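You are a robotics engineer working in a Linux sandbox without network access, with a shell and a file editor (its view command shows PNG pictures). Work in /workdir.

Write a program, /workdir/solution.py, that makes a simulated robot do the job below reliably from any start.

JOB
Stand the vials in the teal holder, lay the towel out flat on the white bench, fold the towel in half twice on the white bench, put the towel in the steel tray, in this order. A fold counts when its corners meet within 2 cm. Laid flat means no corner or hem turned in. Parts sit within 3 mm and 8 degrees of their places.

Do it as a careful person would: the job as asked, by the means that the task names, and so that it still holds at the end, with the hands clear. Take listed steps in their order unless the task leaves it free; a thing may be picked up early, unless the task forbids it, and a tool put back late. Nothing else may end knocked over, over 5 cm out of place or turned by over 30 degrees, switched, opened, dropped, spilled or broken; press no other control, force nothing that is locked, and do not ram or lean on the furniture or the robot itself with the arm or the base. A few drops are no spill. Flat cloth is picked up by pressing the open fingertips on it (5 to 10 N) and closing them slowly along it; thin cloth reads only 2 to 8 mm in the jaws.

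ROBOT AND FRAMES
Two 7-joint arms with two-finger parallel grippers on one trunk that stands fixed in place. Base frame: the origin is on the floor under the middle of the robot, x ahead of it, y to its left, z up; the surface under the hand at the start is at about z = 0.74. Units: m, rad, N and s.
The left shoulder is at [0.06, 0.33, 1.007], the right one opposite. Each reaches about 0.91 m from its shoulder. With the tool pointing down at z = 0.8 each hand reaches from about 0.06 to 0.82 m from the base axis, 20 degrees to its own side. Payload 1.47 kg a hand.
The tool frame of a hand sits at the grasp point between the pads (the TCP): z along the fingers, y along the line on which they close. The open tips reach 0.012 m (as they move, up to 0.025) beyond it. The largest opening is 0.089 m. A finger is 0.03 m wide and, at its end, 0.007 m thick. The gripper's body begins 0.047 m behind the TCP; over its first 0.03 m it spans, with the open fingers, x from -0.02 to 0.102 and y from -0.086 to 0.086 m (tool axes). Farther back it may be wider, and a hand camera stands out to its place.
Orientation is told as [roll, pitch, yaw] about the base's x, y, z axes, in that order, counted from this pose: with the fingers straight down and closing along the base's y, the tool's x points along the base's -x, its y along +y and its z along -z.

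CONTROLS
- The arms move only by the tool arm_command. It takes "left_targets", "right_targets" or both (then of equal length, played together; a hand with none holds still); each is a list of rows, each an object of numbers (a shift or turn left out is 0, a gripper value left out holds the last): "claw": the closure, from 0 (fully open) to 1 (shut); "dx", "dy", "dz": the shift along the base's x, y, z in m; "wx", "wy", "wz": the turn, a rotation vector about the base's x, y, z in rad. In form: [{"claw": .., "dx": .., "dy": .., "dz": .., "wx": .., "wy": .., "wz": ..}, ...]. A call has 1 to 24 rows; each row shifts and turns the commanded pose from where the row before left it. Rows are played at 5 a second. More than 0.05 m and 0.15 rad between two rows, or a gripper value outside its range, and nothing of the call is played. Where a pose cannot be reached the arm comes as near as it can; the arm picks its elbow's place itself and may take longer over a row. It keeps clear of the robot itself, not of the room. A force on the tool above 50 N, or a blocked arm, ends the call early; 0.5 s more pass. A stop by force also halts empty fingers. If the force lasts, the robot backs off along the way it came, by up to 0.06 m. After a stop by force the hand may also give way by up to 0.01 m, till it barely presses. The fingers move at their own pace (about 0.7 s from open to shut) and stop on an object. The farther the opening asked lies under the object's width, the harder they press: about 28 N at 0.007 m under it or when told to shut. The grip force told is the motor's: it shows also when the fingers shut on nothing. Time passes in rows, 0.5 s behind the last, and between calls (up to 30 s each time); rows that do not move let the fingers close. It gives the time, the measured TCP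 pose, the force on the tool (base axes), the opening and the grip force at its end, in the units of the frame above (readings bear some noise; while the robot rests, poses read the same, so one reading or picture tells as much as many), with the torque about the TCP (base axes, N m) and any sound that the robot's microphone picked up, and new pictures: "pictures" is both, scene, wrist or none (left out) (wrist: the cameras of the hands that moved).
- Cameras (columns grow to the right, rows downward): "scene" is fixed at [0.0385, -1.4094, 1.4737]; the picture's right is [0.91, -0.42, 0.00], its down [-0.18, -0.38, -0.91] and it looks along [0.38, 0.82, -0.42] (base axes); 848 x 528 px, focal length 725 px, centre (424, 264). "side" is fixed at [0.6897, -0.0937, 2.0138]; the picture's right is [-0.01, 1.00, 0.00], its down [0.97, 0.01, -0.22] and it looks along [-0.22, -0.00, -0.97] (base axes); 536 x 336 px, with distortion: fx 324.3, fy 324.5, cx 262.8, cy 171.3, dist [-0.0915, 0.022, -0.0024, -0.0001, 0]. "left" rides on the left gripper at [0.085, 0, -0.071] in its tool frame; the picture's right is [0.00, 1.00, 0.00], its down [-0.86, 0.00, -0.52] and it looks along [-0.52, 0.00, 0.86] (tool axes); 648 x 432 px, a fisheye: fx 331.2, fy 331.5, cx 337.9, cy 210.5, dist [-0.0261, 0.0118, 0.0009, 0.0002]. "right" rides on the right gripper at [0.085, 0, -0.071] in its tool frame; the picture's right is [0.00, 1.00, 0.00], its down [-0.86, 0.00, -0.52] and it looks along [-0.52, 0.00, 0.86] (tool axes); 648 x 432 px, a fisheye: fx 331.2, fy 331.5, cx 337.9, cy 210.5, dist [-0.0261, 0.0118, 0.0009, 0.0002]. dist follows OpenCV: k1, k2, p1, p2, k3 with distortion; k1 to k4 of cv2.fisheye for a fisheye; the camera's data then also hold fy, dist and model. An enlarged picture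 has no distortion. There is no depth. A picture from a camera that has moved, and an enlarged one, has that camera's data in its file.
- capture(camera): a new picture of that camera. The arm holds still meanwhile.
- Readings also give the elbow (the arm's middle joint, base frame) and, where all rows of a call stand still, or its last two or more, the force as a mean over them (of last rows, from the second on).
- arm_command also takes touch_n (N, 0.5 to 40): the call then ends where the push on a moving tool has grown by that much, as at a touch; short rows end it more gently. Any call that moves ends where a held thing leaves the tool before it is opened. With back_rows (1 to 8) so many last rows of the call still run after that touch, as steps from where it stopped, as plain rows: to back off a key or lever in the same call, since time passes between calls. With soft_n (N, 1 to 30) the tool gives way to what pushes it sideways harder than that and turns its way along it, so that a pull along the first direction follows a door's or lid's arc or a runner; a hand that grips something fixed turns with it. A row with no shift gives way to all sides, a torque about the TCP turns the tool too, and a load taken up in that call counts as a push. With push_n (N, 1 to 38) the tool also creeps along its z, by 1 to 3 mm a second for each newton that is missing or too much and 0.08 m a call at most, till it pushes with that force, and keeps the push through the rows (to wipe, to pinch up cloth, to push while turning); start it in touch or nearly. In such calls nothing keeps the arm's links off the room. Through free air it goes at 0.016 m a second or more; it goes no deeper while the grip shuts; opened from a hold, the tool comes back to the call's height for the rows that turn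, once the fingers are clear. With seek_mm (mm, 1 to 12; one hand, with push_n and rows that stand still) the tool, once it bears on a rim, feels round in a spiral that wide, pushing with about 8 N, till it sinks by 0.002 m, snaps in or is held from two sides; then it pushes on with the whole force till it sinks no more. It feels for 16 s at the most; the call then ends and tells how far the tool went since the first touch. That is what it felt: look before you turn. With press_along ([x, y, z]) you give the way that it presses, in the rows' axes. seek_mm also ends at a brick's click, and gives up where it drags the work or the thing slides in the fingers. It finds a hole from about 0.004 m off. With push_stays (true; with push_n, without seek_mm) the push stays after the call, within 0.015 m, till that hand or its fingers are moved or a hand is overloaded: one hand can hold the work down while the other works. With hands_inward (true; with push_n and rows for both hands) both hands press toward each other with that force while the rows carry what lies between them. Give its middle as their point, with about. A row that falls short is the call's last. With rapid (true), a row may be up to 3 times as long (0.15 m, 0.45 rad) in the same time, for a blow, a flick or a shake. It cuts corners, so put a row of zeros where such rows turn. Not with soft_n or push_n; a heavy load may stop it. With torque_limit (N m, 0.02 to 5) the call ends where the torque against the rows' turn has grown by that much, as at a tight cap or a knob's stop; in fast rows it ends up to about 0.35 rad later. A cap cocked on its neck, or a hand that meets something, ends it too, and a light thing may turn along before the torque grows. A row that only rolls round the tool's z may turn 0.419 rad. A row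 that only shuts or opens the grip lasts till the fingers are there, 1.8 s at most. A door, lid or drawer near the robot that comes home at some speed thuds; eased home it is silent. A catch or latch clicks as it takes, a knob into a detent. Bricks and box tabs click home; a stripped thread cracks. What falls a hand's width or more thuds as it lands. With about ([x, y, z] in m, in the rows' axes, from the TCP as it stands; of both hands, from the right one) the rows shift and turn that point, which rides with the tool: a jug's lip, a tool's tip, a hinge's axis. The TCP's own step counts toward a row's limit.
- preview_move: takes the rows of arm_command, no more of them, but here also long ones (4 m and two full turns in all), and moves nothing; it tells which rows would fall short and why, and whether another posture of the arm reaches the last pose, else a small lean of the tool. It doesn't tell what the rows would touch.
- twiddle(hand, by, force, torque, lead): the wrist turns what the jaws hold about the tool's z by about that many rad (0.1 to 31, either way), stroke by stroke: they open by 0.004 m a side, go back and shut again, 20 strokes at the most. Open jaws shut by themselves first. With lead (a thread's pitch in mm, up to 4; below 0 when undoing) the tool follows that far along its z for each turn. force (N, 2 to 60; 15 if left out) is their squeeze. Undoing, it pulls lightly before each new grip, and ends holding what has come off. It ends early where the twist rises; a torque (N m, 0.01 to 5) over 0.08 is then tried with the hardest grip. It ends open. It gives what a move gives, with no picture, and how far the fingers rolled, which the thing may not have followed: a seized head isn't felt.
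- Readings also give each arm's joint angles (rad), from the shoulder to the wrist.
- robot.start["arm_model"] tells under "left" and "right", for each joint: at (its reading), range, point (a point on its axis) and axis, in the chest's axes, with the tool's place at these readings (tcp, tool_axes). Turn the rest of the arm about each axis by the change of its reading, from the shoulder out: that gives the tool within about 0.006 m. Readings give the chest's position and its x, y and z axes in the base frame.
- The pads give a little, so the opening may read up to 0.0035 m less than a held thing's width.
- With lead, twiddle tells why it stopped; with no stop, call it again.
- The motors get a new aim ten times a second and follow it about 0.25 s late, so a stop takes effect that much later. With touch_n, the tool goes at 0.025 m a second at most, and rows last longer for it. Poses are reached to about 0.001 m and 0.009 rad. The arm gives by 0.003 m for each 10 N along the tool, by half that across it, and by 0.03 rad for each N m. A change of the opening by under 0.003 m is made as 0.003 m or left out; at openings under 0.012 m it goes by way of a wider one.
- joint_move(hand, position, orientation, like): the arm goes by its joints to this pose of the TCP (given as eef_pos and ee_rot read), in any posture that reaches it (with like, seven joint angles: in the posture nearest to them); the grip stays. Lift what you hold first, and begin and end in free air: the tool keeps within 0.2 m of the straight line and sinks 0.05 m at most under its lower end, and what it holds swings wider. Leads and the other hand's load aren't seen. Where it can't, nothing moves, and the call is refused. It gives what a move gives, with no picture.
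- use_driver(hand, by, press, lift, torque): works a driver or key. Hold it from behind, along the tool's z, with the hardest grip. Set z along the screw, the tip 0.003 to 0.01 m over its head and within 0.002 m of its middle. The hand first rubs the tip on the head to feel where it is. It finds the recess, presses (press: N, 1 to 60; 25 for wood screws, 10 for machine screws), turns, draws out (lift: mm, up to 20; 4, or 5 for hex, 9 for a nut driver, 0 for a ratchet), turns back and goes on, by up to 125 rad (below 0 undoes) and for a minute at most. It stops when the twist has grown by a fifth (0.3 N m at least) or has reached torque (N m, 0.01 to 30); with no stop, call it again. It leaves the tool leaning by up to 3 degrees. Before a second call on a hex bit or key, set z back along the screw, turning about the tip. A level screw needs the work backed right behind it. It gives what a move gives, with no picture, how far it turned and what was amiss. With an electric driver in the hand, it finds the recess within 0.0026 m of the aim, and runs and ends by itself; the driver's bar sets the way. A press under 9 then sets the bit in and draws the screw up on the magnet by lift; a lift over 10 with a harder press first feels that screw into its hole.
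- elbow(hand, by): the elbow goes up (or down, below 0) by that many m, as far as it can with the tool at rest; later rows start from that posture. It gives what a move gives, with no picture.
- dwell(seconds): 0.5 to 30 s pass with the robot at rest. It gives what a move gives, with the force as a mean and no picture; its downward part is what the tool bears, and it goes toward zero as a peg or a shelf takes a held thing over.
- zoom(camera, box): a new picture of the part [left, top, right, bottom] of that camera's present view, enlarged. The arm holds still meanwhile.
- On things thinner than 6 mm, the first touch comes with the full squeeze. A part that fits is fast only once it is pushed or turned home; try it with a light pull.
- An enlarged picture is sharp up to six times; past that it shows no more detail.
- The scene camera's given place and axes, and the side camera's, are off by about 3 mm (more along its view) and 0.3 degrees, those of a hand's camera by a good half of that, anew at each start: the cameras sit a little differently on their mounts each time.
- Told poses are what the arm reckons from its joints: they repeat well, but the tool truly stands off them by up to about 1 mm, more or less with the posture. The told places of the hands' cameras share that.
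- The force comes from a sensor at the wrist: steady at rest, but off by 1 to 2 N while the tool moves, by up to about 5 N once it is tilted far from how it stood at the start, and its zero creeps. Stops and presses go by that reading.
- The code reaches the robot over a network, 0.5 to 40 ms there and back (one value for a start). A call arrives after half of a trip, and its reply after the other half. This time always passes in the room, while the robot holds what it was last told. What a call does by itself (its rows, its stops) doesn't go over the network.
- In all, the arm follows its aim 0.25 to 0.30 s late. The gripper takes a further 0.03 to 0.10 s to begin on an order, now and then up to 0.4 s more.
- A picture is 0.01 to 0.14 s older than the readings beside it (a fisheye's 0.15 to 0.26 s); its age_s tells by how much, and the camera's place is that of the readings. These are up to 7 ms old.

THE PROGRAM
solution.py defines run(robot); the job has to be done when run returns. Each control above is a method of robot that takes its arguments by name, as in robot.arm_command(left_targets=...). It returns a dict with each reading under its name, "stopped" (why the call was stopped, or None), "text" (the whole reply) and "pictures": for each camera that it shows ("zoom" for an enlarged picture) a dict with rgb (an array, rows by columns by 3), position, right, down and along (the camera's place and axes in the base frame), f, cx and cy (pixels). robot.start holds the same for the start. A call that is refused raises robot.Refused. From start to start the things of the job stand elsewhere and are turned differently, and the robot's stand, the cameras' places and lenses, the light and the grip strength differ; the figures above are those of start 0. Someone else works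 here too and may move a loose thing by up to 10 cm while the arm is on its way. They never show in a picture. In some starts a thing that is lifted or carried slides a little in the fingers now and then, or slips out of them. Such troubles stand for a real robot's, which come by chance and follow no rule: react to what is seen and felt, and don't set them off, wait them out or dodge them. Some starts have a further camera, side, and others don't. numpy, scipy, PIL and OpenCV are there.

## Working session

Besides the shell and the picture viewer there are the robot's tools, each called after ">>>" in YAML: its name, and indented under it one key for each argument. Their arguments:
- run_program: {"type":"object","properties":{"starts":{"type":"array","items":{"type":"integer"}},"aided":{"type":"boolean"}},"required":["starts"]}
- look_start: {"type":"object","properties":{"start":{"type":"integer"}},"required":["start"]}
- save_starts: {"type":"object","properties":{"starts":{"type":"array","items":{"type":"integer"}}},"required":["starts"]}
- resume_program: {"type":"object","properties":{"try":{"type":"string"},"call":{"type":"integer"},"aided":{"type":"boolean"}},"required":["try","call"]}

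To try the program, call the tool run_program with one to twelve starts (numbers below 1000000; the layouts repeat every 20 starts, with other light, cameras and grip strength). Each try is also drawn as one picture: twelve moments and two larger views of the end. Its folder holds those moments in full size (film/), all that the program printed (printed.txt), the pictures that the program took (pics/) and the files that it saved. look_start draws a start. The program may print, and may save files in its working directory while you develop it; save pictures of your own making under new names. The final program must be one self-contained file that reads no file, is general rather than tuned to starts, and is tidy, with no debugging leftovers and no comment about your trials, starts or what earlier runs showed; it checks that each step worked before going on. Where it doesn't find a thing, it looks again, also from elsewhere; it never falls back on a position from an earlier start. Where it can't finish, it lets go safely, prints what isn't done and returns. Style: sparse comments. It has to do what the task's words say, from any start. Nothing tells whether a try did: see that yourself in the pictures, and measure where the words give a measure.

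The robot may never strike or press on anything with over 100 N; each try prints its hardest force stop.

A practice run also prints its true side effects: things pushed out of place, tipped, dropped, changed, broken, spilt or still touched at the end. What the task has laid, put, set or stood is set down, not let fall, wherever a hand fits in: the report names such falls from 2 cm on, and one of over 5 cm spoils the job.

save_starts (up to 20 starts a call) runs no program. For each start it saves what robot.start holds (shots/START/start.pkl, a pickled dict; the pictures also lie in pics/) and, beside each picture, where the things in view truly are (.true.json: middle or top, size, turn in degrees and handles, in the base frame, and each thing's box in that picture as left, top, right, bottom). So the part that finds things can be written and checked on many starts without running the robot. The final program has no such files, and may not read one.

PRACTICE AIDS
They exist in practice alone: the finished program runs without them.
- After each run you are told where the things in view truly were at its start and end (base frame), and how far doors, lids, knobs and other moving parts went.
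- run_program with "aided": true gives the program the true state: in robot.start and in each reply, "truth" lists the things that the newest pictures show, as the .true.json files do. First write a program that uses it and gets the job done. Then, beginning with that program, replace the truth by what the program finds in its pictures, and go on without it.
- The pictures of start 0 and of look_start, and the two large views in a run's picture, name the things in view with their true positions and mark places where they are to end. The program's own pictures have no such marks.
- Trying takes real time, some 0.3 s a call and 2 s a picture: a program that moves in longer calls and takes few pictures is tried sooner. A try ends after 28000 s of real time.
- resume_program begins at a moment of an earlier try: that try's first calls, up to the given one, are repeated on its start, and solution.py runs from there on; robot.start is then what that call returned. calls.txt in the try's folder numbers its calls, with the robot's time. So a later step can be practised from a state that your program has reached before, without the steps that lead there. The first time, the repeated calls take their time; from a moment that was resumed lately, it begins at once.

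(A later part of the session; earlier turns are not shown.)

```bash
cd /workdir && cat dev/final.py && cat src/a_core.py src/b_view.py
```

```text
# the sources without their logging lines -> solution.py
import glob, re, subprocess
s = ''.join(open(f).read() for f in sorted(glob.glob('/workdir/src/*.py')))
s = re.sub(r"^ *(print\('|peek\(|note\(|if ONCE|if \(c := ).*\n", '', s, flags=re.M)
s = s.replace('range(CYCLES)', 'range(8)')
assert not re.search(r"peek|note\(|print\('|ONCE|CYCLES", s)
open('/workdir/solution.py', 'w').write(s)
subprocess.run(['python3', '/workdir/dev/lint.py'])
"""Stands the vials in the holder, then spreads the towel, folds it twice and lays it in the tray."""
import contextlib
import itertools
from collections import namedtuple
from typing import NamedTuple

import cv2
import numpy as np
from scipy.spatial.transform import Rotation

HANDS = ("left", "right")
SIDE = {"left": 1.0, "right": -1.0}
OTHER = {"left": "right", "right": "left"}
FINGERS_DOWN = np.diag([-1.0, 1.0, -1.0])
UP = np.array([0.0, 0.0, 1.0])
AHEAD, LEFTWARD = np.eye(2)
UPRIGHT = np.zeros(2)
FULL_OPEN = 0.089
GIVE = 0.0003
STRETCH_LIMIT = 0.632

BENCH_Z = 0.74
CLOTH_Z = BENCH_Z + 0.002
TRAVEL_Z = BENCH_Z + 0.12
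LOOK_Z = BENCH_Z + 0.40
VIAL_LENGTH = 0.06
VIAL_OPEN = 0.036
VIAL_SLANT = 0.88
CAP_RADIUS = 0.007
CAP_TOP_Z = BENCH_Z + 0.064
CAP_GRIP = 0.018
LYING_Z = BENCH_Z + CAP_RADIUS
HOLDER_TOP_Z = BENCH_Z + 0.023
HOLDER_HALF = np.array([0.066, 0.018])
HOLE_RADIUS = 0.0066
RACK_HALF = np.array([0.076, 0.018])
HOLDER_TO_TRAY = 0.143
TRAY_HALF = 0.125
TRAY_FLOOR_Z = BENCH_Z + 0.004
TRAY_RIM_Z = BENCH_Z + 0.04
TOWEL = 0.358
HANGING = TOWEL / 2 - 0.015
FOLD_SLACK = 0.015
TOWEL_STEPS = ("lay the towel out flat", "fold it in half", "fold it again", "put it in the tray")

# lean: the way the fingers point from straight down, as a level vector whose length is the angle
Pose = namedtuple("Pose", "p yaw lean width", defaults=(UPRIGHT, None))


class Failed(Exception):
    pass


class Box(namedtuple("Box", "centre axis half")):
    """A level rectangle."""

    def local(self, xy):
        return (xy - self.centre) @ np.array([self.axis, across(self.axis)]).T

    def point(self, u, v):
        return self.centre + u * self.axis + v * across(self.axis)

    def gap(self, xy):
        return (abs(self.local(xy)) - self.half).max(-1)

    def corners(self):
        return np.array([self.point(u * self.half[0], v * self.half[1]) for u, v in ((1, 1), (-1, 1), (-1, -1), (1, -1))])


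def norm(v):
    return float(np.linalg.norm(v))


def unit(v):
    return np.asarray(v, float) / max(norm(v), 1e-9)


def heading(v):
    return float(np.arctan2(v[1], v[0]))


def along(angle):
    return np.array([np.cos(angle), np.sin(angle)])


def across(v):
    return np.array([-v[1], v[0]])


def turned(v, angle):
    return np.cos(angle) * v + np.sin(angle) * across(v)


def wrap(angle, period=2 * np.pi):
    return (angle + period / 2) % period - period / 2


def at(xy, z):
    return np.array([xy[0], xy[1], z], float)


def leaning(lean):
    return Rotation.from_rotvec([lean[1], -lean[0], 0.0]).as_matrix()


def tool_axes(yaw, lean):
    return leaning(lean) @ Rotation.from_rotvec(yaw * UP).as_matrix() @ FINGERS_DOWN


def tip_reach(width):
    """How far the fingertips stand beyond the TCP; the fingers swing on 55 mm links."""
    return np.sqrt(0.055 ** 2 - (width / 2 - 0.009) ** 2) - 0.03


def tips_at(point, yaw, lean=UPRIGHT, width=0.0):
    return Pose(point - tip_reach(width) * tool_axes(yaw, lean)[:, 2], yaw, lean, width)


def tips_over(xy, height, yaw, lean, width):
    """A pose in which the lowest edge of the fingertips is that high over the bench."""
    drop = abs(tool_axes(yaw, lean)[2, :2]) @ [0.015, width / 2 + 0.004]
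    return tips_at(at(xy, BENCH_Z + height + drop), yaw, lean, width)


def lower_tip_at(point, yaw, lean, width):
    """A pose, leaning across the jaws, in which the lower fingertip's lowest edge is at a point."""
    rising = at(np.cos(norm(lean)) * unit(lean), np.sin(norm(lean)))
    return tips_at(point + (width / 2 + 0.007) * rising, yaw, lean, width)


def shoulder(hand):
    return np.array([0.06, 0.33 * SIDE[hand], 1.007])


def azimuth(hand, p):
    return heading(p[:2] - shoulder(hand)[:2])


def wrist_turn(hand, p, yaw):
    """The last joint's angle from its stop; it is free from about 0.1 to 6.2 rad."""
    return SIDE[hand] * (yaw - azimuth(hand, p))


def within_wrist(hand, p, yaw, margin=0.3):
    return azimuth(hand, p) + SIDE[hand] * np.clip(wrist_turn(hand, p, yaw), margin, 2 * np.pi - margin)


def yaw_for(hand, p, camera_side):
    """The yaw within the wrist's range that puts the hand's camera on that side."""
    return azimuth(hand, p) + SIDE[hand] * (wrist_turn(hand, p, heading(-camera_side)) % (2 * np.pi))


def stretch(hand, pose):
    """The distance from shoulder to wrist that a pose needs."""
    down = tool_axes(pose.yaw, pose.lean)[:, 2]
    flange = pose.p - 0.247 * down - shoulder(hand)
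    axial = flange @ down
    return float(np.hypot(axial, norm(flange - axial * down) - 0.076))


def lean_to_reach(hand, tips, wanted=UPRIGHT):
    """A wanted lean, with as much outward lean added as the fingertips need to get to a point."""
    for angle in np.arange(0.0, 1.15, 0.02):
        lean = wanted + angle * along(azimuth(hand, tips))
        if stretch(hand, tips_at(tips, 0.0, lean)) < STRETCH_LIMIT:
            break
    return lean


class Arms:
    """Moves both hands through absolute poses and keeps the latest readings."""

    def __init__(self, robot):
        self.robot = robot
        self.state = robot.start
        self.aim = {hand: self.measured(hand) for hand in HANDS}

    def position(self, hand):
        return np.array(self.state[hand + "_eef_pos"], float)

    def axes(self, hand):
        return Rotation.from_euler("xyz", self.state[hand + "_ee_rot"]).as_matrix() @ FINGERS_DOWN

    def tips(self, hand):
        return self.position(hand) + tip_reach(self.width(hand)) * self.axes(hand)[:, 2]

    def force(self, hand):
        return np.array(self.state[hand + "_force"], float)

    def width(self, hand):
        return self.state[hand + "_grip_width"]

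    def joints(self, hand):
        return self.state[hand + "_joint angles"]

    def measured(self, hand):
        p, axes = self.position(hand), self.axes(hand)
        lean = unit(axes[:2, 2]) * np.arccos(np.clip(-axes[2, 2], -1, 1))
        yaw = heading(-leaning(lean).T @ axes[:, 0])
        wrist = azimuth(hand, p) + SIDE[hand] * (self.joints(hand)[6] + np.pi)
        return Pose(p - GIVE * self.force(hand)[2] * UP, wrist + wrap(yaw - wrist), lean)

    def rows(self, paths, step):
        """Cuts paths of equally many poses into rows that the hands play together."""
        rows = {hand: [] for hand in paths}
        last = {hand: self.aim[hand] for hand in paths}
        for goals in zip(*paths.values()):
            legs = [(last[hand], goal) for hand, goal in zip(paths, goals)]
            turn = 0.145 if any(norm(b.p - a.p) + norm(a.lean) + norm(b.lean) for a, b in legs) else 0.41
            need = max(max(norm(b.p - a.p) / step, (abs(b.yaw - a.yaw) + norm(b.lean - a.lean)) / turn) for a, b in legs)
            count = max(1, int(np.ceil(need - 1e-6)))
            for hand, (a, b) in zip(paths, legs):
                axes = [tool_axes(a.yaw + t * (b.yaw - a.yaw), a.lean + t * (b.lean - a.lean))
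                        for t in np.linspace(0, 1, count + 1)]
                for old, new in zip(axes, axes[1:]):
                    values = np.r_[(b.p - a.p) / count, Rotation.from_matrix(new @ old.T).as_rotvec()]
                    rows[hand].append(dict(zip(("dx", "dy", "dz", "wx", "wy", "wz"), map(float, values))))
                if b.width is not None:
                    rows[hand][-count]["claw"] = float(np.clip(1 - b.width / FULL_OPEN, 0, 1))
                last[hand] = b
        return rows

    def go(self, paths, step=0.045, **options):
        """Plays a pose or a list of poses for each hand; tells whether they were played to the end."""
        paths = {hand: [path] if isinstance(path, Pose) else path for hand, path in paths.items()}
        rows = self.rows(paths, step)
        for i in range(0, len(next(iter(rows.values()))), 24):
            targets = {hand + "_targets": r[i:i + 24] for hand, r in rows.items()}
            self.state = self.robot.arm_command(**targets, **options)
            cut = bool(self.state["stopped"]) or "out of reach" in self.state["text"]
            if cut:
                break
        for hand, path in paths.items():
            lost = cut or "push_n" in options or norm(path[-1].p - self.position(hand)) > 0.012
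            self.aim[hand] = self.measured(hand) if lost else path[-1]._replace(width=None)
        return not cut

    def shifted(self, hand, by=(0, 0, 0), width=None):
        return self.aim[hand]._replace(p=self.aim[hand].p + by, width=width)

    def swing(self, hand, pose, bends=None):
        """Goes by the joints, to a plain posture; the shoulder joints drift against each other otherwise."""
        upper, elbow, wrist = bends or (0.0, *self.joints(hand)[3:6:2])
        like = [-SIDE[hand] * azimuth(hand, pose.p), upper, 0.0, elbow, 0.0, wrist, wrist_turn(hand, pose.p, pose.yaw) - np.pi]
        angles = Rotation.from_matrix(tool_axes(pose.yaw, pose.lean) @ FINGERS_DOWN).as_euler("xyz")
        try:
            self.state = self.robot.joint_move(hand=hand, position=pose.p.tolist(), orientation=angles.tolist(),
                                               like=[float(q) for q in like])
        except self.robot.Refused:
            return
        self.aim[hand] = self.measured(hand)

    def travel(self, hand, poses, step=0.045):
        """Goes through poses in free air; if a joint runs into its stop, ends by way of a plain posture."""
        goal = poses[-1]
        if not self.go({hand: poses + [goal]}, step) and not self.state["stopped"]:
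            self.rise(goal.p[2] + 0.1, [hand])
            self.swing(hand, goal._replace(p=goal.p + 0.1 * UP))
            self.go({hand: [goal, goal]}, step)
        return norm(self.position(hand) - goal.p) < 0.008

    def rise(self, z, hands=HANDS):
        low = [hand for hand in hands if self.aim[hand].p[2] < z - 0.01]
        if low:
            self.go({hand: self.shifted(hand, (z - self.aim[hand].p[2]) * UP) for hand in low})

    def roll(self, yaws):
        """Makes the larger part of a long turn on the spot, where the wrist is quickest."""
        paths = {}
        for hand, yaw in yaws.items():
            aim = self.aim[hand]._replace(lean=UPRIGHT)
            yaw = within_wrist(hand, aim.p, yaw, 0.7)
            if abs(yaw - aim.yaw) > 1.2:
                paths[hand] = [aim, aim._replace(yaw=yaw)]
        if paths:
            self.go(paths)

    def park(self, poses):
        """Takes empty hands up to poses high over the bench and well apart."""
        self.rise(TRAVEL_Z, list(poses))
        far = {hand: pose for hand, pose in poses.items() if abs(pose.yaw - self.aim[hand].yaw) > 2.0}
        if far:
            swept = {hand: azimuth(hand, pose.p) - azimuth(hand, self.aim[hand].p) for hand, pose in far.items()}
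            self.go(poses | {hand: far[hand]._replace(lean=UPRIGHT, yaw=self.aim[hand].yaw + swept[hand]) for hand in far})
            self.roll({hand: pose.yaw for hand, pose in far.items()})
        self.go({hand: [pose, pose] for hand, pose in poses.items()})
        for hand, pose in poses.items():
            if abs(self.joints(hand)[2]) > 0.9 or norm(self.aim[hand].p - pose.p) > 0.02:
                self.swing(hand, pose)

    def sync(self, hands=HANDS):
        """Reckons the next move from where the hands are, not from where they were sent."""
        for hand in hands:
            self.aim[hand] = self.measured(hand)

    def look(self, camera):
        return View(self.robot.capture(camera=camera)["pictures"][camera])

    def zoom(self, camera, box):
        return View(self.robot.zoom(camera=camera, box=[int(v) for v in box])["pictures"]["zoom"])


class View:
    """A picture with its camera model and its pixels sorted by colour."""

    def __init__(self, picture):
        self.origin = np.array(picture["position"], float)
        self.axes = np.array([picture[k] for k in ("right", "down", "along")], float)
        self.focal = np.array([picture["f"], picture.get("fy", picture["f"])], float)
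        self.centre = np.array([picture["cx"], picture["cy"]]) - 0.5
        self.model = picture.get("model")
        self.dist = np.array(picture.get("dist", np.zeros(5)), float)

        rgb = cv2.GaussianBlur(np.asarray(picture["rgb"], np.float32), (0, 0), 0.7)
        pixels = rgb[::4, ::4].reshape(-1, 3)
        grey = pixels[(pixels.min(1) > 0.72 * pixels.max(1)) & (pixels.min(1) > 60)]
        white = np.median(grey[grey.sum(1) >= np.median(grey.sum(1))], 0) if len(grey) > 50 else 190.0
        rgb /= white
        r, g, b = np.log(rgb + 0.06).transpose(2, 0, 1)
        hue = np.degrees(np.arctan2(b - g, g - r))
        chroma = np.hypot(b - g, g - r)
        self.level = rgb.mean(2)
        self.violet = np.maximum(np.minimum(r, b) - g, 0.0)
        self.green = (chroma > 0.15) & (hue > -42) & (hue < -3) & (rgb[..., 1] > 0.05)
        self.teal = (chroma > 0.2) & (hue > 1) & (hue < 30)
        self.purple = (chroma > 0.27) & (hue > 95) & (hue < 135)
        self.grey = chroma < 0.15
        black = cv2.medianBlur(np.uint8(self.grey & (self.level < 0.3)), 5) > 0
        self.clear = ~grown(shrunk(black, 4), 8)
        self.clear[int(0.92 * len(rgb)):] = False

    def project(self, points):
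        c = (np.asarray(points, float) - self.origin) @ self.axes.T
        xy = c[..., :2] / np.maximum(c[..., 2:], 1e-4)
        r2 = (xy ** 2).sum(-1, keepdims=True)
        k = self.dist
        if self.model == "fisheye":
            r = np.sqrt(r2) + 1e-9
            t = np.arctan(r)
            xy = xy * t * np.polyval([k[3], k[2], k[1], k[0], 1.0], t * t) / r
        elif self.model:
            r2 = np.minimum(r2, 2.0)
            shear = 2 * (xy @ [k[3], k[2]])[..., None]
            xy = xy * (np.polyval([k[4], k[1], k[0], 1.0], r2) + shear) + r2 * [k[3], k[2]]
        return xy * self.focal + self.centre

    def rays(self, pixels):
        xy = ((np.asarray(pixels, float) - self.centre) / self.focal).reshape(-1, 1, 2)
        if self.model == "fisheye":
            xy = cv2.fisheye.undistortPoints(xy, np.eye(3), self.dist)
        elif self.model:
            xy = cv2.undistortPoints(xy, np.eye(3), self.dist)
        rays = np.c_[xy[:, 0], np.ones(len(xy))] @ self.axes
        rays /= np.linalg.norm(rays, axis=1, keepdims=True)
        return rays.reshape(np.shape(pixels)[:-1] + (3,))

    def on_plane(self, pixels, z):
        rays = self.rays(pixels)
        return self.origin[:2] + rays[..., :2] * (z - self.origin[2]) / np.minimum(rays[..., 2:], -1e-3)

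    def sample(self, image, xy, z, outside=0.0):
        """An image's values at a grid of level points."""
        points = np.concatenate([xy, np.full(xy.shape[:-1] + (1,), z)], -1)
        pixels = np.clip(self.project(points), -9, 9999).astype(np.float32)
        return cv2.remap(image.astype(np.float32), pixels, None, cv2.INTER_LINEAR, borderValue=outside)

    def outlines(self, mask, z):
        """The outlines of a mask's patches, cast on a level plane, the largest first."""
        contours = cv2.findContours(mask.astype(np.uint8), cv2.RETR_EXTERNAL, cv2.CHAIN_APPROX_NONE)[0]
        cast = [self.on_plane(c[:, 0], z) for c in contours if len(c) > 5]
        return sorted((o for o in cast if in_work_area(o.mean(0))), key=area, reverse=True)


def grown(mask, cells):
    return cv2.dilate(np.uint8(mask), np.ones((2 * cells + 1,) * 2, np.uint8)) > 0


def shrunk(mask, cells):
    return ~grown(~mask, cells)


def in_work_area(xy):
    return 0.12 < xy[0] < 0.95 and abs(xy[1]) < 0.75


def area(outline):
    return cv2.contourArea(np.float32(outline))


def grid(centre, axis, half, cell):
    """Level points round a centre; the first index runs along the axis, the second across it."""
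    u, v = (np.arange(-round(h / cell), round(h / cell) + 1) * cell for h in half)
    return centre + u[:, None, None] * axis + v[None, :, None] * across(axis)
```

```bash
cd /workdir && cat src/e_job.py src/z_run.py
```

```text
class Bench:
    """What the hands' cameras have seen of the workplace."""

    def __init__(self, arms):
        self.arms = arms
        self.views = []
        self.holder = self.tray = self.rack = self.clutter = None

    @staticmethod
    def lookout(hand, xy):
        p = at(xy, LOOK_Z)
        yaw = SIDE[hand] * max(0.0, SIDE[hand] * azimuth(hand, p) + 0.3)
        return Pose(p, yaw, -0.15 * along(yaw), 0.016)

    def surveys(self):
        """Yields both hands' views from one lookout after another."""
        for x, y in ((0.30, 0.22), (0.48, 0.16), (0.42, 0.45)):
            self.arms.park({hand: self.lookout(hand, (x, SIDE[hand] * y)) for hand in HANDS})
            self.views = [self.arms.look(hand) for hand in HANDS]
            self.note_holder(self.views)
            yield self.views

    def stand_aside(self, hand):
        self.arms.park({hand: self.lookout(hand, (0.38, SIDE[hand] * 0.62))})

    def note_holder(self, views):
        found = {view: find_holder(view) for view in views}
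        views = [view for view in views if found[view]]
        if views:
            view = steepest(views, found[views[0]].centre)
            self.holder, self.tray = found[view], find_tray(view, found[view], self.tray)
        return bool(views)

    def furniture(self):
        return [box for box in (self.tray, self.holder, self.rack) if box]

    def clearance(self, *obstacles):
        """For each point of the plan, half the side of the largest free square round it."""
        blocked = find_clutter(self.views) if self.clutter is None else self.clutter.copy()
        for box in self.furniture() + list(obstacles):
            blocked |= box.gap(PLAN) < 0
        return cv2.distanceTransform(np.uint8(~blocked), cv2.DIST_C, 3) * CELL

    def free_spot(self, room, near, *obstacles):
        score = 4 * np.minimum(self.clearance(*obstacles), room) - np.linalg.norm(PLAN - near, axis=2)
        return PLAN.reshape(-1, 2)[score.argmax()]


def hand_for(points):
    return min(HANDS, key=lambda hand: max(norm(p - shoulder(hand)[:2]) for p in points))


class Vials:
    """Takes the vials to the holder one by one."""

    def __init__(self, arms, bench):
        self.arms, self.bench = arms, bench
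        self.total = 0
        self.housed = []
        self.foot = None
        self.to_do = ["stand the vials in the holder", *TOWEL_STEPS]

    def run(self):
        for _ in range(9):
            loose, holes = self.take_stock()
            print('stock', loose, holes, len(self.housed))
            if len(self.housed) >= max(self.total, 1) and not (loose and holes):
                return
            if not loose or not holes:
                raise Failed("the holder shows no free hole" if loose else "a vial is nowhere to be seen")
            if any(self.bench.rack.gap(cap) > 0 and self.stand_up(cap) for cap in loose):
                continue
            loose.sort(key=lambda cap: norm(cap - self.bench.holder.centre))
            holes.sort(key=lambda hole: -norm(hole - loose[0]))
            hand = hand_for(loose + holes)
            self.bench.stand_aside(OTHER[hand])
            for i, (cap, hole) in enumerate(zip(loose, holes)):
                foot_z = self.clear_height(cap, hole, loose[i + 1:] + self.housed)
                if not (self.pick(hand, cap, foot_z) and self.place(hand, hole, foot_z)):
                    self.put_down(hand)
                    break
        raise Failed("the vials would not all go into the holder")

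    def give_up(self):
        for hand in filter(self.holding, HANDS):
            self.put_down(hand)

    def take_stock(self):
        """The vials outside the holder, and its free holes."""
        bench = self.bench
        for views in bench.surveys():
            if bench.holder is None:
                continue
            seen = sorted(((norm(cap - view.origin[:2]), cap) for view in views for cap in find_caps(view)), key=lambda s: s[0])
            caps = []
            for _, cap in seen:
                if nearest(caps, cap, 0.03) is None:
                    caps.append(cap)
            loose = [cap for cap in caps if bench.holder.gap(cap) > -0.005]
            self.housed = [cap for cap in caps if bench.holder.gap(cap) <= -0.005]
            holes = find_holes(steepest(views, bench.holder.centre), bench.holder.centre)
            if caps and bool(loose) == bool(holes) and len(caps) >= self.total:
                break
        if bench.holder is None:
            raise Failed("the teal holder is nowhere to be seen")
        if bench.rack is None and loose:
            bench.rack = Box(np.mean(loose, 0), box_round(loose).axis if len(loose) > 1 else LEFTWARD, RACK_HALF)
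        self.total = self.total or len(caps)
        return loose, holes

    def clear_height(self, start, end, caps):
        """How high the vial's foot has to travel to pass over what is on the way."""
        way = Box((start + end) / 2, unit(end - start), np.array([norm(end - start) / 2, 0.03]))
        cells = grid(*way, 0.005)
        towel = any(view.sample(view.green, cells, TRAY_RIM_Z).mean() > 0.003 for view in self.bench.views)
        return CAP_TOP_Z + 0.03 if towel or any(way.gap(cap) < 0 for cap in caps) else TRAY_RIM_Z + 0.012

    def free_spot(self):
        cloth = find_towel(self.bench.views)
        return self.bench.free_spot(0.15, [0.43, 0.0], *([cloth.box] if cloth else []))

    def holding(self, hand):
        return 0.008 < self.arms.width(hand) < 0.018 and self.arms.state[hand + "_grip_force"] > 4

    def foot_at(self, xy, z, yaw, lean):
        return Pose(at(xy, z) - tool_axes(yaw, lean) @ self.foot, yaw, lean)

    def grasp(self, hand, foot):
        """Shuts the jaws and notes where the vial's foot is in the tool's frame."""
        arms = self.arms
        arms.go({hand: arms.shifted(hand, width=0.0)})
        self.foot = arms.axes(hand).T @ (foot - arms.position(hand)) * [1, 0, 1]
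        return self.holding(hand)

    def release(self, hand):
        self.arms.go({hand: self.arms.shifted(hand, width=VIAL_OPEN)})
        self.arms.go({hand: self.arms.shifted(hand, 0.06 * UP)}, step=0.02)

    def pick(self, hand, cap, foot_z):
        arms, bench = self.arms, self.bench
        top = CAP_TOP_Z if min(bench.rack.gap(cap), bench.tray.gap(cap)) < 0 else BENCH_Z + VIAL_LENGTH
        side = bench.rack.axis * np.sign(bench.rack.axis @ (cap - shoulder(hand)[:2]))
        yaw = yaw_for(hand, cap, side)
        for lean in np.arange(0.0, 0.6, 0.05)[:, None] * side:
            hover = tips_at(at(cap, top + 0.05), yaw, lean, VIAL_OPEN)
            if stretch(hand, hover) < STRETCH_LIMIT:
                break
        if not arms.travel(hand, [hover._replace(p=hover.p - at(0.04 * side, -0.03)), hover]):
            return False
        cap = nearest(find_caps(arms.look(hand), top), cap, 0.02)
        print('cap', cap, lean)
        if cap is None:
            return False
        arms.sync([hand])
        arms.go({hand: [tips_at(at(cap + 0.01 * lean, z), yaw, lean, 2 * CAP_RADIUS)._replace(width=VIAL_OPEN)
                        for z in (top + 0.015, top - CAP_GRIP)]}, step=0.02)
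        if self.grasp(hand, at(cap, top - VIAL_LENGTH)):
            arms.go({hand: arms.shifted(hand, (foot_z - top + VIAL_LENGTH) * UP)}, step=0.012)
        return self.holding(hand)

    def place(self, hand, hole, foot_z):
        """Sights the hole from just beyond it; if the holder has moved, backs off for a wider view."""
        arms, held = self.arms, self.arms.aim[hand]
        yaw = min((yaw_for(hand, hole, s * self.bench.holder.axis) for s in (1, -1)), key=lambda y: abs(y - held.yaw))
        lean, past = turned(held.lean, yaw - held.yaw), 0.02
        for _ in range(4):
            hover = self.foot_at(hole + past * along(yaw), foot_z, yaw, lean)
            arms.rise(hover.p[2], [hand])
            if not (arms.travel(hand, [hover], 0.035) and self.holding(hand)):
                break
            found = nearest(find_holes(arms.look(hand), hole, 0.13), hole)
            print('hole', found)
            if found is not None and past > 0 and norm(found - hole) < 0.015:
                return self.insert(hand, self.foot_at(found, CAP_TOP_Z - VIAL_LENGTH, yaw, lean))
            hole, past = (hole, -0.08) if found is None else (found, 0.02)
            foot_z = CAP_TOP_Z + 0.015
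        return False

    def insert(self, hand, seat):
        def above(height):
            return seat._replace(p=seat.p + height * UP)

        def short():
            return arms.position(hand)[2] - seat.p[2]

        arms = self.arms
        arms.sync([hand])
        if not arms.travel(hand, [above(short()), above(0.036)], 0.02):
            return False
        arms.sync([hand])
        for _ in range(3):
            arms.go({hand: [above(min(0.03, short())), above(0.001)]}, step=0.003, touch_n=5.0)
            print('short', arms.position(hand) - seat.p)
            if short() < 0.008:
                break
        else:
            arms.go({hand: [arms.aim[hand]] * 2}, push_n=6.0, seek_mm=5.0, press_along=[0, 0, -1])
        if short() > 0.014:
            return False
        self.release(hand)
        return True

    def put_down(self, hand):
        """Stands a vial that is still in the hand on the bench."""
        arms = self.arms
        if self.holding(hand):
            spot, (_, yaw, lean, _) = self.free_spot(), arms.aim[hand]
            hover = self.foot_at(spot, CAP_TOP_Z + 0.03, yaw, lean)
            arms.rise(hover.p[2], [hand])
            arms.travel(hand, [hover, self.foot_at(spot, BENCH_Z + 0.02, yaw, lean)], 0.03)
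            arms.sync([hand])
            arms.go({hand: self.foot_at(spot, BENCH_Z - 0.004, yaw, lean)}, step=0.002, touch_n=2.5)
        self.release(hand)

    def stand_up(self, near):
        """If the vial there has fallen, lays it where there is room, takes it aslant and tips it upright."""
        def over(cap, way, height, slant=0.0, width=None):
            return tips_over(cap, height, yaw_for(hand, cap, way), slant * way, 2 * CAP_RADIUS)._replace(width=width)

        arms, spot = self.arms, self.free_spot()
        hand = hand_for([near, spot])
        self.bench.stand_aside(OTHER[hand])
        views = []
        for shift in (0.08, -0.04):
            arms.park({hand: over(near + shift * AHEAD, SIDE[hand] * LEFTWARD, 0.15, width=0.026)})
            views.append(arms.look(hand))
        fallen = find_fallen(views, near)
        print('fallen', fallen)
        if fallen is None:
            return False
        arms.roll({hand: over(*fallen, 0.1).yaw})
        arms.travel(hand, [over(*fallen, 0.12), over(*fallen, 0.07)])
        arms.sync([hand])
        arms.go({hand: [over(*fallen, 0.05), over(*fallen, 0.001)]}, step=0.005, touch_n=5.0)
        if self.grasp(hand, at(fallen[0], BENCH_Z)):
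            way = SIDE[hand] * across(along(azimuth(hand, spot)))
            arms.rise(TRAVEL_Z + 0.02, [hand])
            arms.roll({hand: over(spot, way, 0.1).yaw})
            if arms.travel(hand, [over(spot, way, 0.11), over(spot, way, 0.012)], 0.03) and self.holding(hand):
                arms.sync([hand])
                arms.go({hand: over(spot, way, 0.001)}, step=0.003)
                arms.go({hand: arms.shifted(hand, width=0.022)})
                slants = np.linspace(0.0, VIAL_SLANT, 8)
                arms.go({hand: [over(spot + 0.012 * slant * way, way, 0.003, slant) for slant in slants]})
                arms.go({hand: over(spot + 0.012 * way, way, 0.0, VIAL_SLANT)}, step=0.001, touch_n=3.0)
                if self.grasp(hand, at(spot + (VIAL_LENGTH - 0.008) * way, LYING_Z - 0.002)):
                    arms.go({hand: [over(spot, way, 0.03, VIAL_SLANT), over(spot, way, 0.13, VIAL_SLANT - 1.53)]}, step=0.02)
        self.put_down(hand)
        return True


def run(robot):
    arms = Arms(robot)
    bench = Bench(arms)
    work = Vials(arms, bench)
    try:
        work.run()
        work = Towel(arms, bench)
        work.run()
    except (Failed, robot.Refused) as trouble:
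        print(f"Stopped: {trouble}. Not done: {', '.join(work.to_do)}.")
        with contextlib.suppress(robot.Refused):
            arms.sync()
            work.give_up()
            arms.rise(LOOK_Z)
```

```bash
cd /workdir && sed -n 1,400p src/f_towel.py
```

```text
class Pinch(NamedTuple):
    inset: float = 0.016  # from the outline to the middle of the fingers
    width: float = 0.04  # of the open jaws
    bite: float = 0.0  # from an edge that they close across to the inner finger
    tilt: float = 0.0  # lowers the outer finger to the bench
    press: float = 6.5
    draw: float = 0.0  # drawing the top layer back first rolls a crease up off the bench
    lift: float = 0.035  # to try the hold
    firm: float = 0.0014  # the least that a good hold reads in the jaws
    retry: float = 0.0  # how much farther in another try goes, if there is one


TIP = Pinch(retry=0.005)
TUFT = Pinch(inset=0.044, retry=-0.01)
HEM = Pinch(width=0.036, bite=0.032, tilt=0.02, press=8.0, retry=0.005)
RIDGE = Pinch(inset=0.013, press=8.0, firm=0.00215)
FIRST_CREASE = Pinch(width=0.027, bite=0.021, tilt=0.11, press=7.0, draw=0.009, lift=0.014)
LAST_CREASE = FIRST_CREASE._replace(width=0.04, tilt=0.09, draw=0.008, firm=0.0033)
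SHARP_CREASE = FIRST_CREASE._replace(tilt=0.2, firm=0.0033)
SCOOP_TILT = 0.8
CREASE_TILT = 0.7
OVER_THE_RIM = ((0.02, 0.03), (0.11, 0.03), (0.145, 0.015), (0.168, -0.016), (0.176, -0.024))
Grip = namedtuple("Grip", "point out outer pinch")
Grip.__doc__ = "The jaws close along out, near a point of the outline that faces outer."


def between_fingers(grip):
    pinch = grip.pinch
    return grip.point - pinch.inset * grip.outer + (pinch.width / 2 - pinch.bite if pinch.bite else 0) * grip.out


def next_try(grip):
    return grip._replace(point=grip.point - grip.pinch.retry * (grip.outer + bool(grip.pinch.bite) * grip.out))


def line_grips(ends, out, pinch):
    """Grips for the two ends of a line, given by hand."""
    axis = unit(ends["left"] - ends["right"])
    out = across(axis) * np.sign(across(axis) @ out)
    return {hand: Grip(ends[hand], out, SIDE[hand] * axis, pinch) for hand in HANDS}


def corner_grip(corner, pinch):
    return Grip(corner.p, across(corner.out), corner.out, pinch)


def tow_path(start, way, end, last_way, length=0.1):
    """Where to lead a thing that trails along a way, so that it turns like a cart; yields points and ways."""
    knots = np.array([start + length * way, start, end + 2 * length * last_way, end + length * last_way])
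    for share in np.linspace(0.1, 1, 10):
        chord = knots
        while len(chord) > 2:
            chord = chord[:-1] + share * np.diff(chord, axis=0)
        way = unit(chord[0] - chord[1])
        yield chord[0] + share * (chord[1] - chord[0]) - length * way, way


def by_hand(pair, key=lambda p: p[1]):
    return dict(zip(HANDS, sorted(pair, key=key, reverse=True)))


class Scoop(namedtuple("Scoop", "corner way splay camera depth opening")):
    """The left hand's approach to an edge that runs to the right from a corner; the cloth lies along the way."""

    def pose(self, inset, forward, height=0.002, width=None):
        point = at(self.corner - inset * across(self.way) + forward * self.way, BENCH_Z + height)
        pointing = turned(self.way, -self.splay)
        yaw = yaw_for("left", self.corner, self.camera * across(pointing))
        return lower_tip_at(point, yaw, SCOOP_TILT * pointing, self.opening if width is None else width)


class Hold:
    """Poses for two hands that hold the towel between them and turn it till they stand on an axis."""

    def __init__(self, arms, axis):
        left, right = (arms.tips(hand)[:2] for hand in HANDS)
        self.middle, self.apart, self.heading = (left + right) / 2, norm(left - right), heading(left - right)
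        self.turn = wrap(heading(axis) - self.heading)
        self.yaws = {hand: arms.aim[hand].yaw for hand in HANDS}

    def poses(self, xy, z, share=1.0, lean=UPRIGHT):
        poses = {}
        for hand in HANDS:
            point = at(xy + SIDE[hand] * self.apart / 2 * along(self.heading + share * self.turn), z)
            yaw = within_wrist(hand, point, self.yaws[hand] + share * self.turn)
            poses[hand] = tips_at(point, yaw, lean_to_reach(hand, point, lean))
        return poses

    def trailing(self, tail, way):
        """Lays half a towel's length down along a way from tail on; every layer is dragged all the while."""
        top = HANGING + 0.012
        knots = ((-0.035, top), (-0.028, HANGING), (0.015, HANGING - 0.012), (0.07, HANGING - 0.042),
                 (0.13, 0.06), (HANGING - 0.012, 0.016), (HANGING, 0.009))
        return [self.poses(tail + shift * way, BENCH_Z + height, lean=0.45 * (height / top - 1) * way) for shift, height in knots]


class Fingers:
    """Pinches cloth up and lets it go."""

    def __init__(self, arms):
        self.arms = arms

    def holding(self):
        return [hand for hand in HANDS if 0.0009 < self.arms.width(hand) < 0.0125]

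    def choose_yaws(self, grips, axis):
        """Yaws that keep the cameras out of the other hand's way and the wrists in range, also once on the axis."""
        points = np.array([grip.point for grip in grips.values()])
        turn = wrap(heading(axis) - heading(points[0] - points[1])) if len(points) == 2 else 0.0

        def cost(yaws):
            total, bodies = 0.0, []
            for (hand, grip), yaw in zip(grips.items(), yaws):
                later = points.mean(0) + turned(grip.point - points.mean(0), turn)
                total += abs(yaw - self.arms.aim[hand].yaw) + 20 * (abs(wrist_turn(hand, grip.point, yaw) - np.pi) > 2.8)
                total += 10 * (abs(wrist_turn(hand, later, yaw + turn) - np.pi) > 2.6)
                total += 5 * (grip.pinch == TUFT and along(yaw) @ grip.outer < 0)
                bodies.append(between_fingers(grip) - np.linspace(0, 0.06, 4)[:, None] * along(yaw))
            if len(bodies) == 2:
                total += 1000 * max(0.0, 0.115 - np.linalg.norm(bodies[0][:, None] - bodies[1], axis=2).min())
            return total

        options = [[yaw_for(hand, grip.point, s * grip.outer) for s in (1, -1)] for hand, grip in grips.items()]
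        return dict(zip(grips, min(itertools.product(*options), key=cost)))

    @staticmethod
    def over(hand, grip, yaw, height):
        point = between_fingers(grip)
        outward = grip.outer * np.sign(grip.outer @ along(azimuth(hand, point)))
        for angle in np.arange(0.0, 0.4, 0.02):
            lean = angle * outward - grip.pinch.tilt * grip.out
            if stretch(hand, tips_at(at(point, BENCH_Z), yaw, lean)) < STRETCH_LIMIT:
                break
        return tips_over(point, height, yaw, lean, grip.pinch.width)

    def refined(self, hand, grip):
        view = self.arms.look(hand)
        if grip.pinch in (TIP, TUFT):
            point = find_tip(view, grip.point, grip.outer)
        elif grip.pinch == HEM:
            point = find_corner(view, grip.point, grip.out, grip.outer, 0.012)
        elif grip.pinch.draw:
            point = find_corner(view, grip.point, grip.out, grip.outer)
        else:
            point = find_middle(view, grip.point, grip.outer)
        print('take', hand, grip.point, point, round(self.arms.aim[hand].yaw, 2), self.arms.aim[hand].lean)
        return None if point is None else grip._replace(point=point)

    def close(self, grips):
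        """Presses the open fingertips on the cloth and closes them slowly along it."""
        arms = self.arms
        for _ in range(4):
            excess = {hand: arms.force(hand)[2] - grip.pinch.press for hand, grip in grips.items()}
            if max(map(abs, excess.values())) < 1.5:
                break
            arms.go({hand: arms.shifted(hand, excess[hand] * 0.0005 * UP) for hand in grips})
        for hand, grip in grips.items():
            if grip.pinch.draw:
                arms.go({hand: arms.shifted(hand, at(-grip.pinch.draw * grip.out, 0.0))}, step=0.003)
        for share in (0.62, 0.32, 0.0, 0.0):
            if arms.go({hand: arms.shifted(hand, width=share * grip.pinch.width) for hand, grip in grips.items()}) and not share:
                break

    def floor(self, hand):
        """Where the hand would be with its fingertips on the bench."""
        return at(self.arms.aim[hand].p, BENCH_Z + (self.arms.position(hand) - self.arms.tips(hand))[2])

    def lift(self, hands, height):
        self.arms.sync(hands)
        self.arms.go({hand: self.arms.aim[hand]._replace(p=self.floor(hand) + height * UP) for hand in hands}, step=0.01)

    def take(self, grips, axis=LEFTWARD):
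        """Pinches the towel after a close look and lifts it a little; a hand with a poor hold tries again."""
        arms, hands = self.arms, list(grips)
        yaws = self.choose_yaws(grips, axis)

        def descend(*heights):
            return arms.go({hand: [self.over(hand, grip, yaws[hand], h) for h in heights] for hand, grip in grips.items()})

        arms.roll(yaws)
        if not descend(0.14, 0.085, 0.085):
            return False
        grips = {hand: self.refined(hand, grip) for hand, grip in grips.items()}
        arms.sync(hands)
        if not all(grips.values()) or not descend(0.05, 0.02, 0.009, 0.004, -0.0007):
            return False
        for _ in range(3):
            self.close(grips)
            self.lift(hands, min(grip.pinch.lift for grip in grips.values()))
            peek(self, 'lifted'); print('widths', [arms.width(h) for h in hands])
            grips = {hand: next_try(grip) for hand, grip in grips.items() if arms.width(hand) < grip.pinch.firm}
            if self.holding() == hands and not grips:
                return True
            self.lift(hands, 0.008)
            if not any(grip.pinch.retry for grip in grips.values()) or not descend(0.008, 0.008, 0.004, -0.0007):
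                break
        self.let_go(hands, 0.03)
        return False

    def draw_taut(self, hold, xy, z, apart):
        hold.apart = max(hold.apart, apart)
        self.arms.go(hold.poses(xy, z), step=0.003, touch_n=2.5)
        hold.apart = norm(self.arms.tips("left") - self.arms.tips("right")) - 0.001
        print('apart', hold.apart, self.arms.force('left'), self.arms.force('right'), self.arms.width('left'), self.arms.width('right'))
        peek(self, 'hang')
        return len(self.holding()) == 2

    def carry(self, steps, step):
        """Plays poses, given by hand; tells whether these hands still hold the towel at the last of them."""
        arms, hands = self.arms, list(steps[0])
        for _ in range(3):
            if arms.go({hand: [poses[hand] for poses in steps] for hand in hands}, step) or self.holding() != hands:
                break
            offsets = [norm(poses[hands[0]].p - arms.position(hands[0])) for poses in steps]
            steps = steps[min(np.argmin(offsets) + 1, len(steps) - 1):]
        return self.holding() == hands and all(norm(steps[-1][hand].p - arms.position(hand)) < 0.015 for hand in hands)

    def scoop(self, scoop, held, raised, beside, thickness):
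        """While the right hand raises an edge, a left finger slides under it and on to the corner; there the jaws shut."""
        arms, under, depth, (low, high) = self.arms, scoop.pose, scoop.depth, raised
        entry, end = (scoop.corner - held) @ across(scoop.way) - beside, 0.018
        for _ in range(3):
            if "right" not in self.holding():
                break
            arms.go({"right": [low, high]}, step=0.01)
            arms.go({"left": [under(entry - 0.044, -0.06, 0.05), under(entry, -0.05, 0.03)] + 2 * [under(entry, -0.01, 0.006)]})
            arms.sync(["left"])
            peek(self, 'entry')
            way_in = [under(entry, 0.01), under(entry, depth + 0.013), under(entry - 0.034, depth + 0.01)]
            if (arms.go({"left": way_in}, step=0.006)
                    and arms.go({"left": under((entry + end) / 2 - 0.012, depth + 0.005), "right": low}, step=0.005)
                    and arms.go({"left": under(end, depth)}, step=0.005, touch_n=8.0)):
                peek(self, 'scooped')
                widths = *np.arange(scoop.opening - 0.008, 0.01, -0.01), 0.0, 0.0
                arms.go({"left": [under(end, depth, width=width) for width in widths]})
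                print('widths', [arms.width(h) for h in HANDS])
                if len(self.holding()) == 2 and min(thickness) < arms.width("left") < max(thickness):
                    return True
            opened = arms.shifted("left", 0.006 * UP, max(0.02, arms.width("left")))
            arms.go({"left": [opened, arms.shifted("left", at(-0.06 * scoop.way, 0.016))]}, step=0.01)
        return False

    def take_strip(self, corner, way):
        """Both layers of the open corner for the left hand; the right hand's jaws should still be round the crease."""
        arms, left = self.arms, across(way)
        arms.go({"right": arms.shifted("right", width=0.0)})
        if not self.holding():
            self.let_go(["right"], 0.018)
            crease = Grip(corner - TOWEL / 2 * left, -left, -way, FIRST_CREASE)
            arms.roll({"right": yaw_for("right", crease.point, way)})
            if not any(self.take({"right": crease}) for _ in range(2)):
                return False
        held, yaw = arms.tips("right")[:2], arms.aim["right"].yaw
        raised = [tips_at(at(held + forward * way, BENCH_Z + height), yaw + swing, tilt * turned(left, swing))
                  for forward, height, tilt, swing in ((0.005, 0.03, CREASE_TILT, 0.0), (0.014, 0.056, 1.05, 0.25))]
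        scoop = Scoop(corner, way, splay=0.0, camera=-1, depth=0.018, opening=0.08)
        ready = scoop.pose(0.018, -0.03, 0.12)
        arms.go({"left": arms.aim["left"]._replace(p=ready.p + at(0.1 * way + 0.05 * left, 0.1))})
        arms.roll({"left": ready.yaw})
        two_layers = 0.88 * min(arms.width("right"), 0.0024), 0.008
        return arms.go({"left": ready}) and self.scoop(scoop, held, raised, 0.021, two_layers)

    def take_pack(self, corner, way):
        """All layers of the crease's open end for the left hand; the right hand holds its closed end."""
        arms, left = self.arms, across(way)
        self.lift(["right"], 0.035)
        held, yaw = arms.tips("right")[:2], arms.aim["right"].yaw
        raised = [tips_at(at(held + forward * way + 0.004 * left, BENCH_Z + height), yaw, 0.25 * way + tilt * left)
                  for forward, height, tilt in ((0.004, 0.025, 0.12), (0.01, 0.045, 0.2))]
        arms.go({"right": raised}, step=0.01)
        peek(self, 'raised')
        seen = find_corner(arms.look("left"), corner, -way, left)
        print('pack corner', corner, seen)
        if seen is None:
            return False
        scoop = Scoop(seen, way, splay=0.5, camera=1, depth=0.036, opening=0.07)
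        ready = scoop.pose(-0.04, 0.08, 0.075)
        arms.swing("left", ready, (0.5, 2.4, -0.6))
        return (arms.go({"left": [ready, scoop.pose(0.0, -0.04, 0.045)]})
                and self.scoop(scoop, held, raised, 0.068, (0.0035, 0.0115)))

    def hand_over(self):
        """Both hands stand the stiff crease up; the right one slides to its middle and takes it alone."""
        arms, held = self.arms, self.arms.tips("right")[:2]
        left = unit((arms.tips("left") - 0.017 * arms.axes("left")[:, 2])[:2] - held)
        way, apart = -across(left), (arms.tips("left")[:2] - held) @ left

        def on_crease(hand, shift, height, tilt, width=None):
            point = at(held + 0.025 * way + shift * left, BENCH_Z + height)
            return tips_at(point, yaw_for(hand, point, SIDE[hand] * left), 0.1 * way + tilt * left)._replace(width=width)

        upright = {"left": on_crease("left", apart - 0.002, 0.05, -0.35), "right": on_crease("right", 0.0, 0.063, 0.1)}
        if not self.carry([upright], 0.01):
            return False
        for height in (0.05, 0.04):
            arms.go({"right": arms.shifted("right", width=0.05)})
            widths = 0.05, 0.05, 0.03, 0.015, 0.0, 0.0
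            arms.go({"right": [on_crease("right", apart - 0.07, height, 0.1, width) for width in widths]}, step=0.01)
            print('handed', [arms.width(h) for h in HANDS])
            if "right" in self.holding() and arms.width("right") > 0.003:
                self.let_go(["left"], 0.04)
                return True
        return False

    def turn_over(self, strip):
        """Carries the end that both hands hold over to the far one; the right hand rolls over with it."""
        arms, far, way = self.arms, strip.far, unit(strip.far - strip.near)
        start, yaws = {hand: arms.tips(hand) for hand in HANDS}, {hand: arms.aim[hand].yaw for hand in HANDS}
        left = across(way)
        apart = (start["left"] - start["right"])[:2] @ left

        def poses(share, slack):
            crease = far - slack * way - (TOWEL / 2 - 0.0235 + strip.spare) * left
            ends = {"left": at(crease - 0.032 * way + apart * left, BENCH_Z + 0.02),
                    "right": at(crease - 0.008 * way, BENCH_Z + 0.014)}
            points = {hand: start[hand] + np.sin(np.pi * share / 2) ** 2 * (ends[hand] - start[hand])
                      + 0.1 * np.sin(np.pi * share) * UP for hand in HANDS}
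            off_forearm = np.interp(share, (0.0, 0.125, 0.25, 0.5), (0.0, 0.22, 0.22, 0.0)) * left
            leans = {"left": np.interp(share, (0.0, 0.7), (SCOOP_TILT, -0.45)) * way + off_forearm, "right": CREASE_TILT * left}
            rolls = {"left": 0.0, "right": -np.pi * min(1.0, 1.1 * share)}
            return {hand: tips_at(p, yaws[hand] + rolls[hand], lean_to_reach(hand, p, leans[hand])) for hand, p in points.items()}

        # the lower half slides a little, so its corner is sighted twice on the way
        for shares, out, aside in (((0.125, 0.25, 0.375, 0.5, 0.5), left, way), ((0.625, 0.75, 0.85, 0.85), way, left)):
            if not self.carry([poses(share, 0.014) for share in shares], 0.02):
                return
            far = far + (find_edge(arms.look("left"), far - 0.03 * aside, out, 0.015) or 0.0) * out
            print('far', far); note(self)
        if self.carry([poses(0.93, 0.003), poses(1.0, 0.0)], 0.02):
            peek(self, 'turned')
            way_out = (0.0, 0.0), (1.0, 0.01), (1.5, 0.07)
            arms.go({hand: [arms.shifted(hand, width=width)] + [self.away(hand, at(k * off, z)) for k, z in way_out]
                     for hand, width, off in (("left", 0.04, 0.02 * way), ("right", 0.014, -0.02 * left))}, step=0.02)
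            self.pat("left", far - 0.012 * (way + left), BENCH_Z)

    def away(self, hand, by):
        """The present pose with the fingertips shifted, leaning farther out if the arm needs it."""
        aim = self.arms.aim[hand]
        point = aim.p + tip_reach(0.0) * tool_axes(aim.yaw, aim.lean)[:, 2] + by
        return tips_at(point, aim.yaw, lean_to_reach(hand, point, aim.lean))._replace(width=None)

    def pat(self, hand, xy, z):
        """Presses curled corners flat."""
        def over(height):
            return tips_over(xy, z - BENCH_Z + height, yaw, lean_to_reach(hand, at(xy, z)), 0.0)

        yaw = self.arms.aim[hand].yaw
        if self.arms.go({hand: [over(0.08), over(0.05), over(0.05)]}):
            peek(self, 'pat')
            self.arms.sync([hand])
            self.arms.go({hand: [over(height) for height in (0.02, 0.008, 0.0, 0.0, 0.0, 0.06)]}, step=0.015)

    def let_go(self, hands, width):
        arms = self.arms
        peek(self, 'release')
        arms.go({hand: [arms.shifted(hand, width=width)] + [self.away(hand, z * UP) for z in (0.0, 0.008, 0.02, 0.11)]
                 for hand in hands})


class Towel:
    """Spreads the towel, folds it twice and lays it in the tray; begins anew if a step spoils it."""

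    def __init__(self, arms, bench):
        self.arms, self.bench, self.fingers = arms, bench, Fingers(arms)
        self.cloth = find_towel(bench.views)
        self.shunned = []
        self.heaped = True
        self.held_hem = -AHEAD
        self.strip = None
        self.to_do = list(TOWEL_STEPS)

    def run(self):
        self.look()
        for attempt in range(4):
            self.to_do = list(TOWEL_STEPS)
            if attempt and not self.lies_open():
                self.shake_out()
            for step in (self.spread, self.fold_once, self.fold_again, self.stow):
                print('==', step.__name__)
                if not step():
                    break
                self.to_do.pop(0)
            else:
                return
            if ONCE: break
        raise Failed("the towel did not come to lie as it should")

    def give_up(self):
        self.put_down()

    @staticmethod
    def viewpoint(hand, xy):
        offset = xy - shoulder(hand)[:2]
        p = at(shoulder(hand)[:2] + min(norm(offset), 0.56) * unit(offset), LOOK_Z)
        return Pose(p, yaw_for(hand, p, SIDE[hand] * LEFTWARD), UPRIGHT, 0.016)

    def look(self, near=None, z=CLOTH_Z):
        if near is None:
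```

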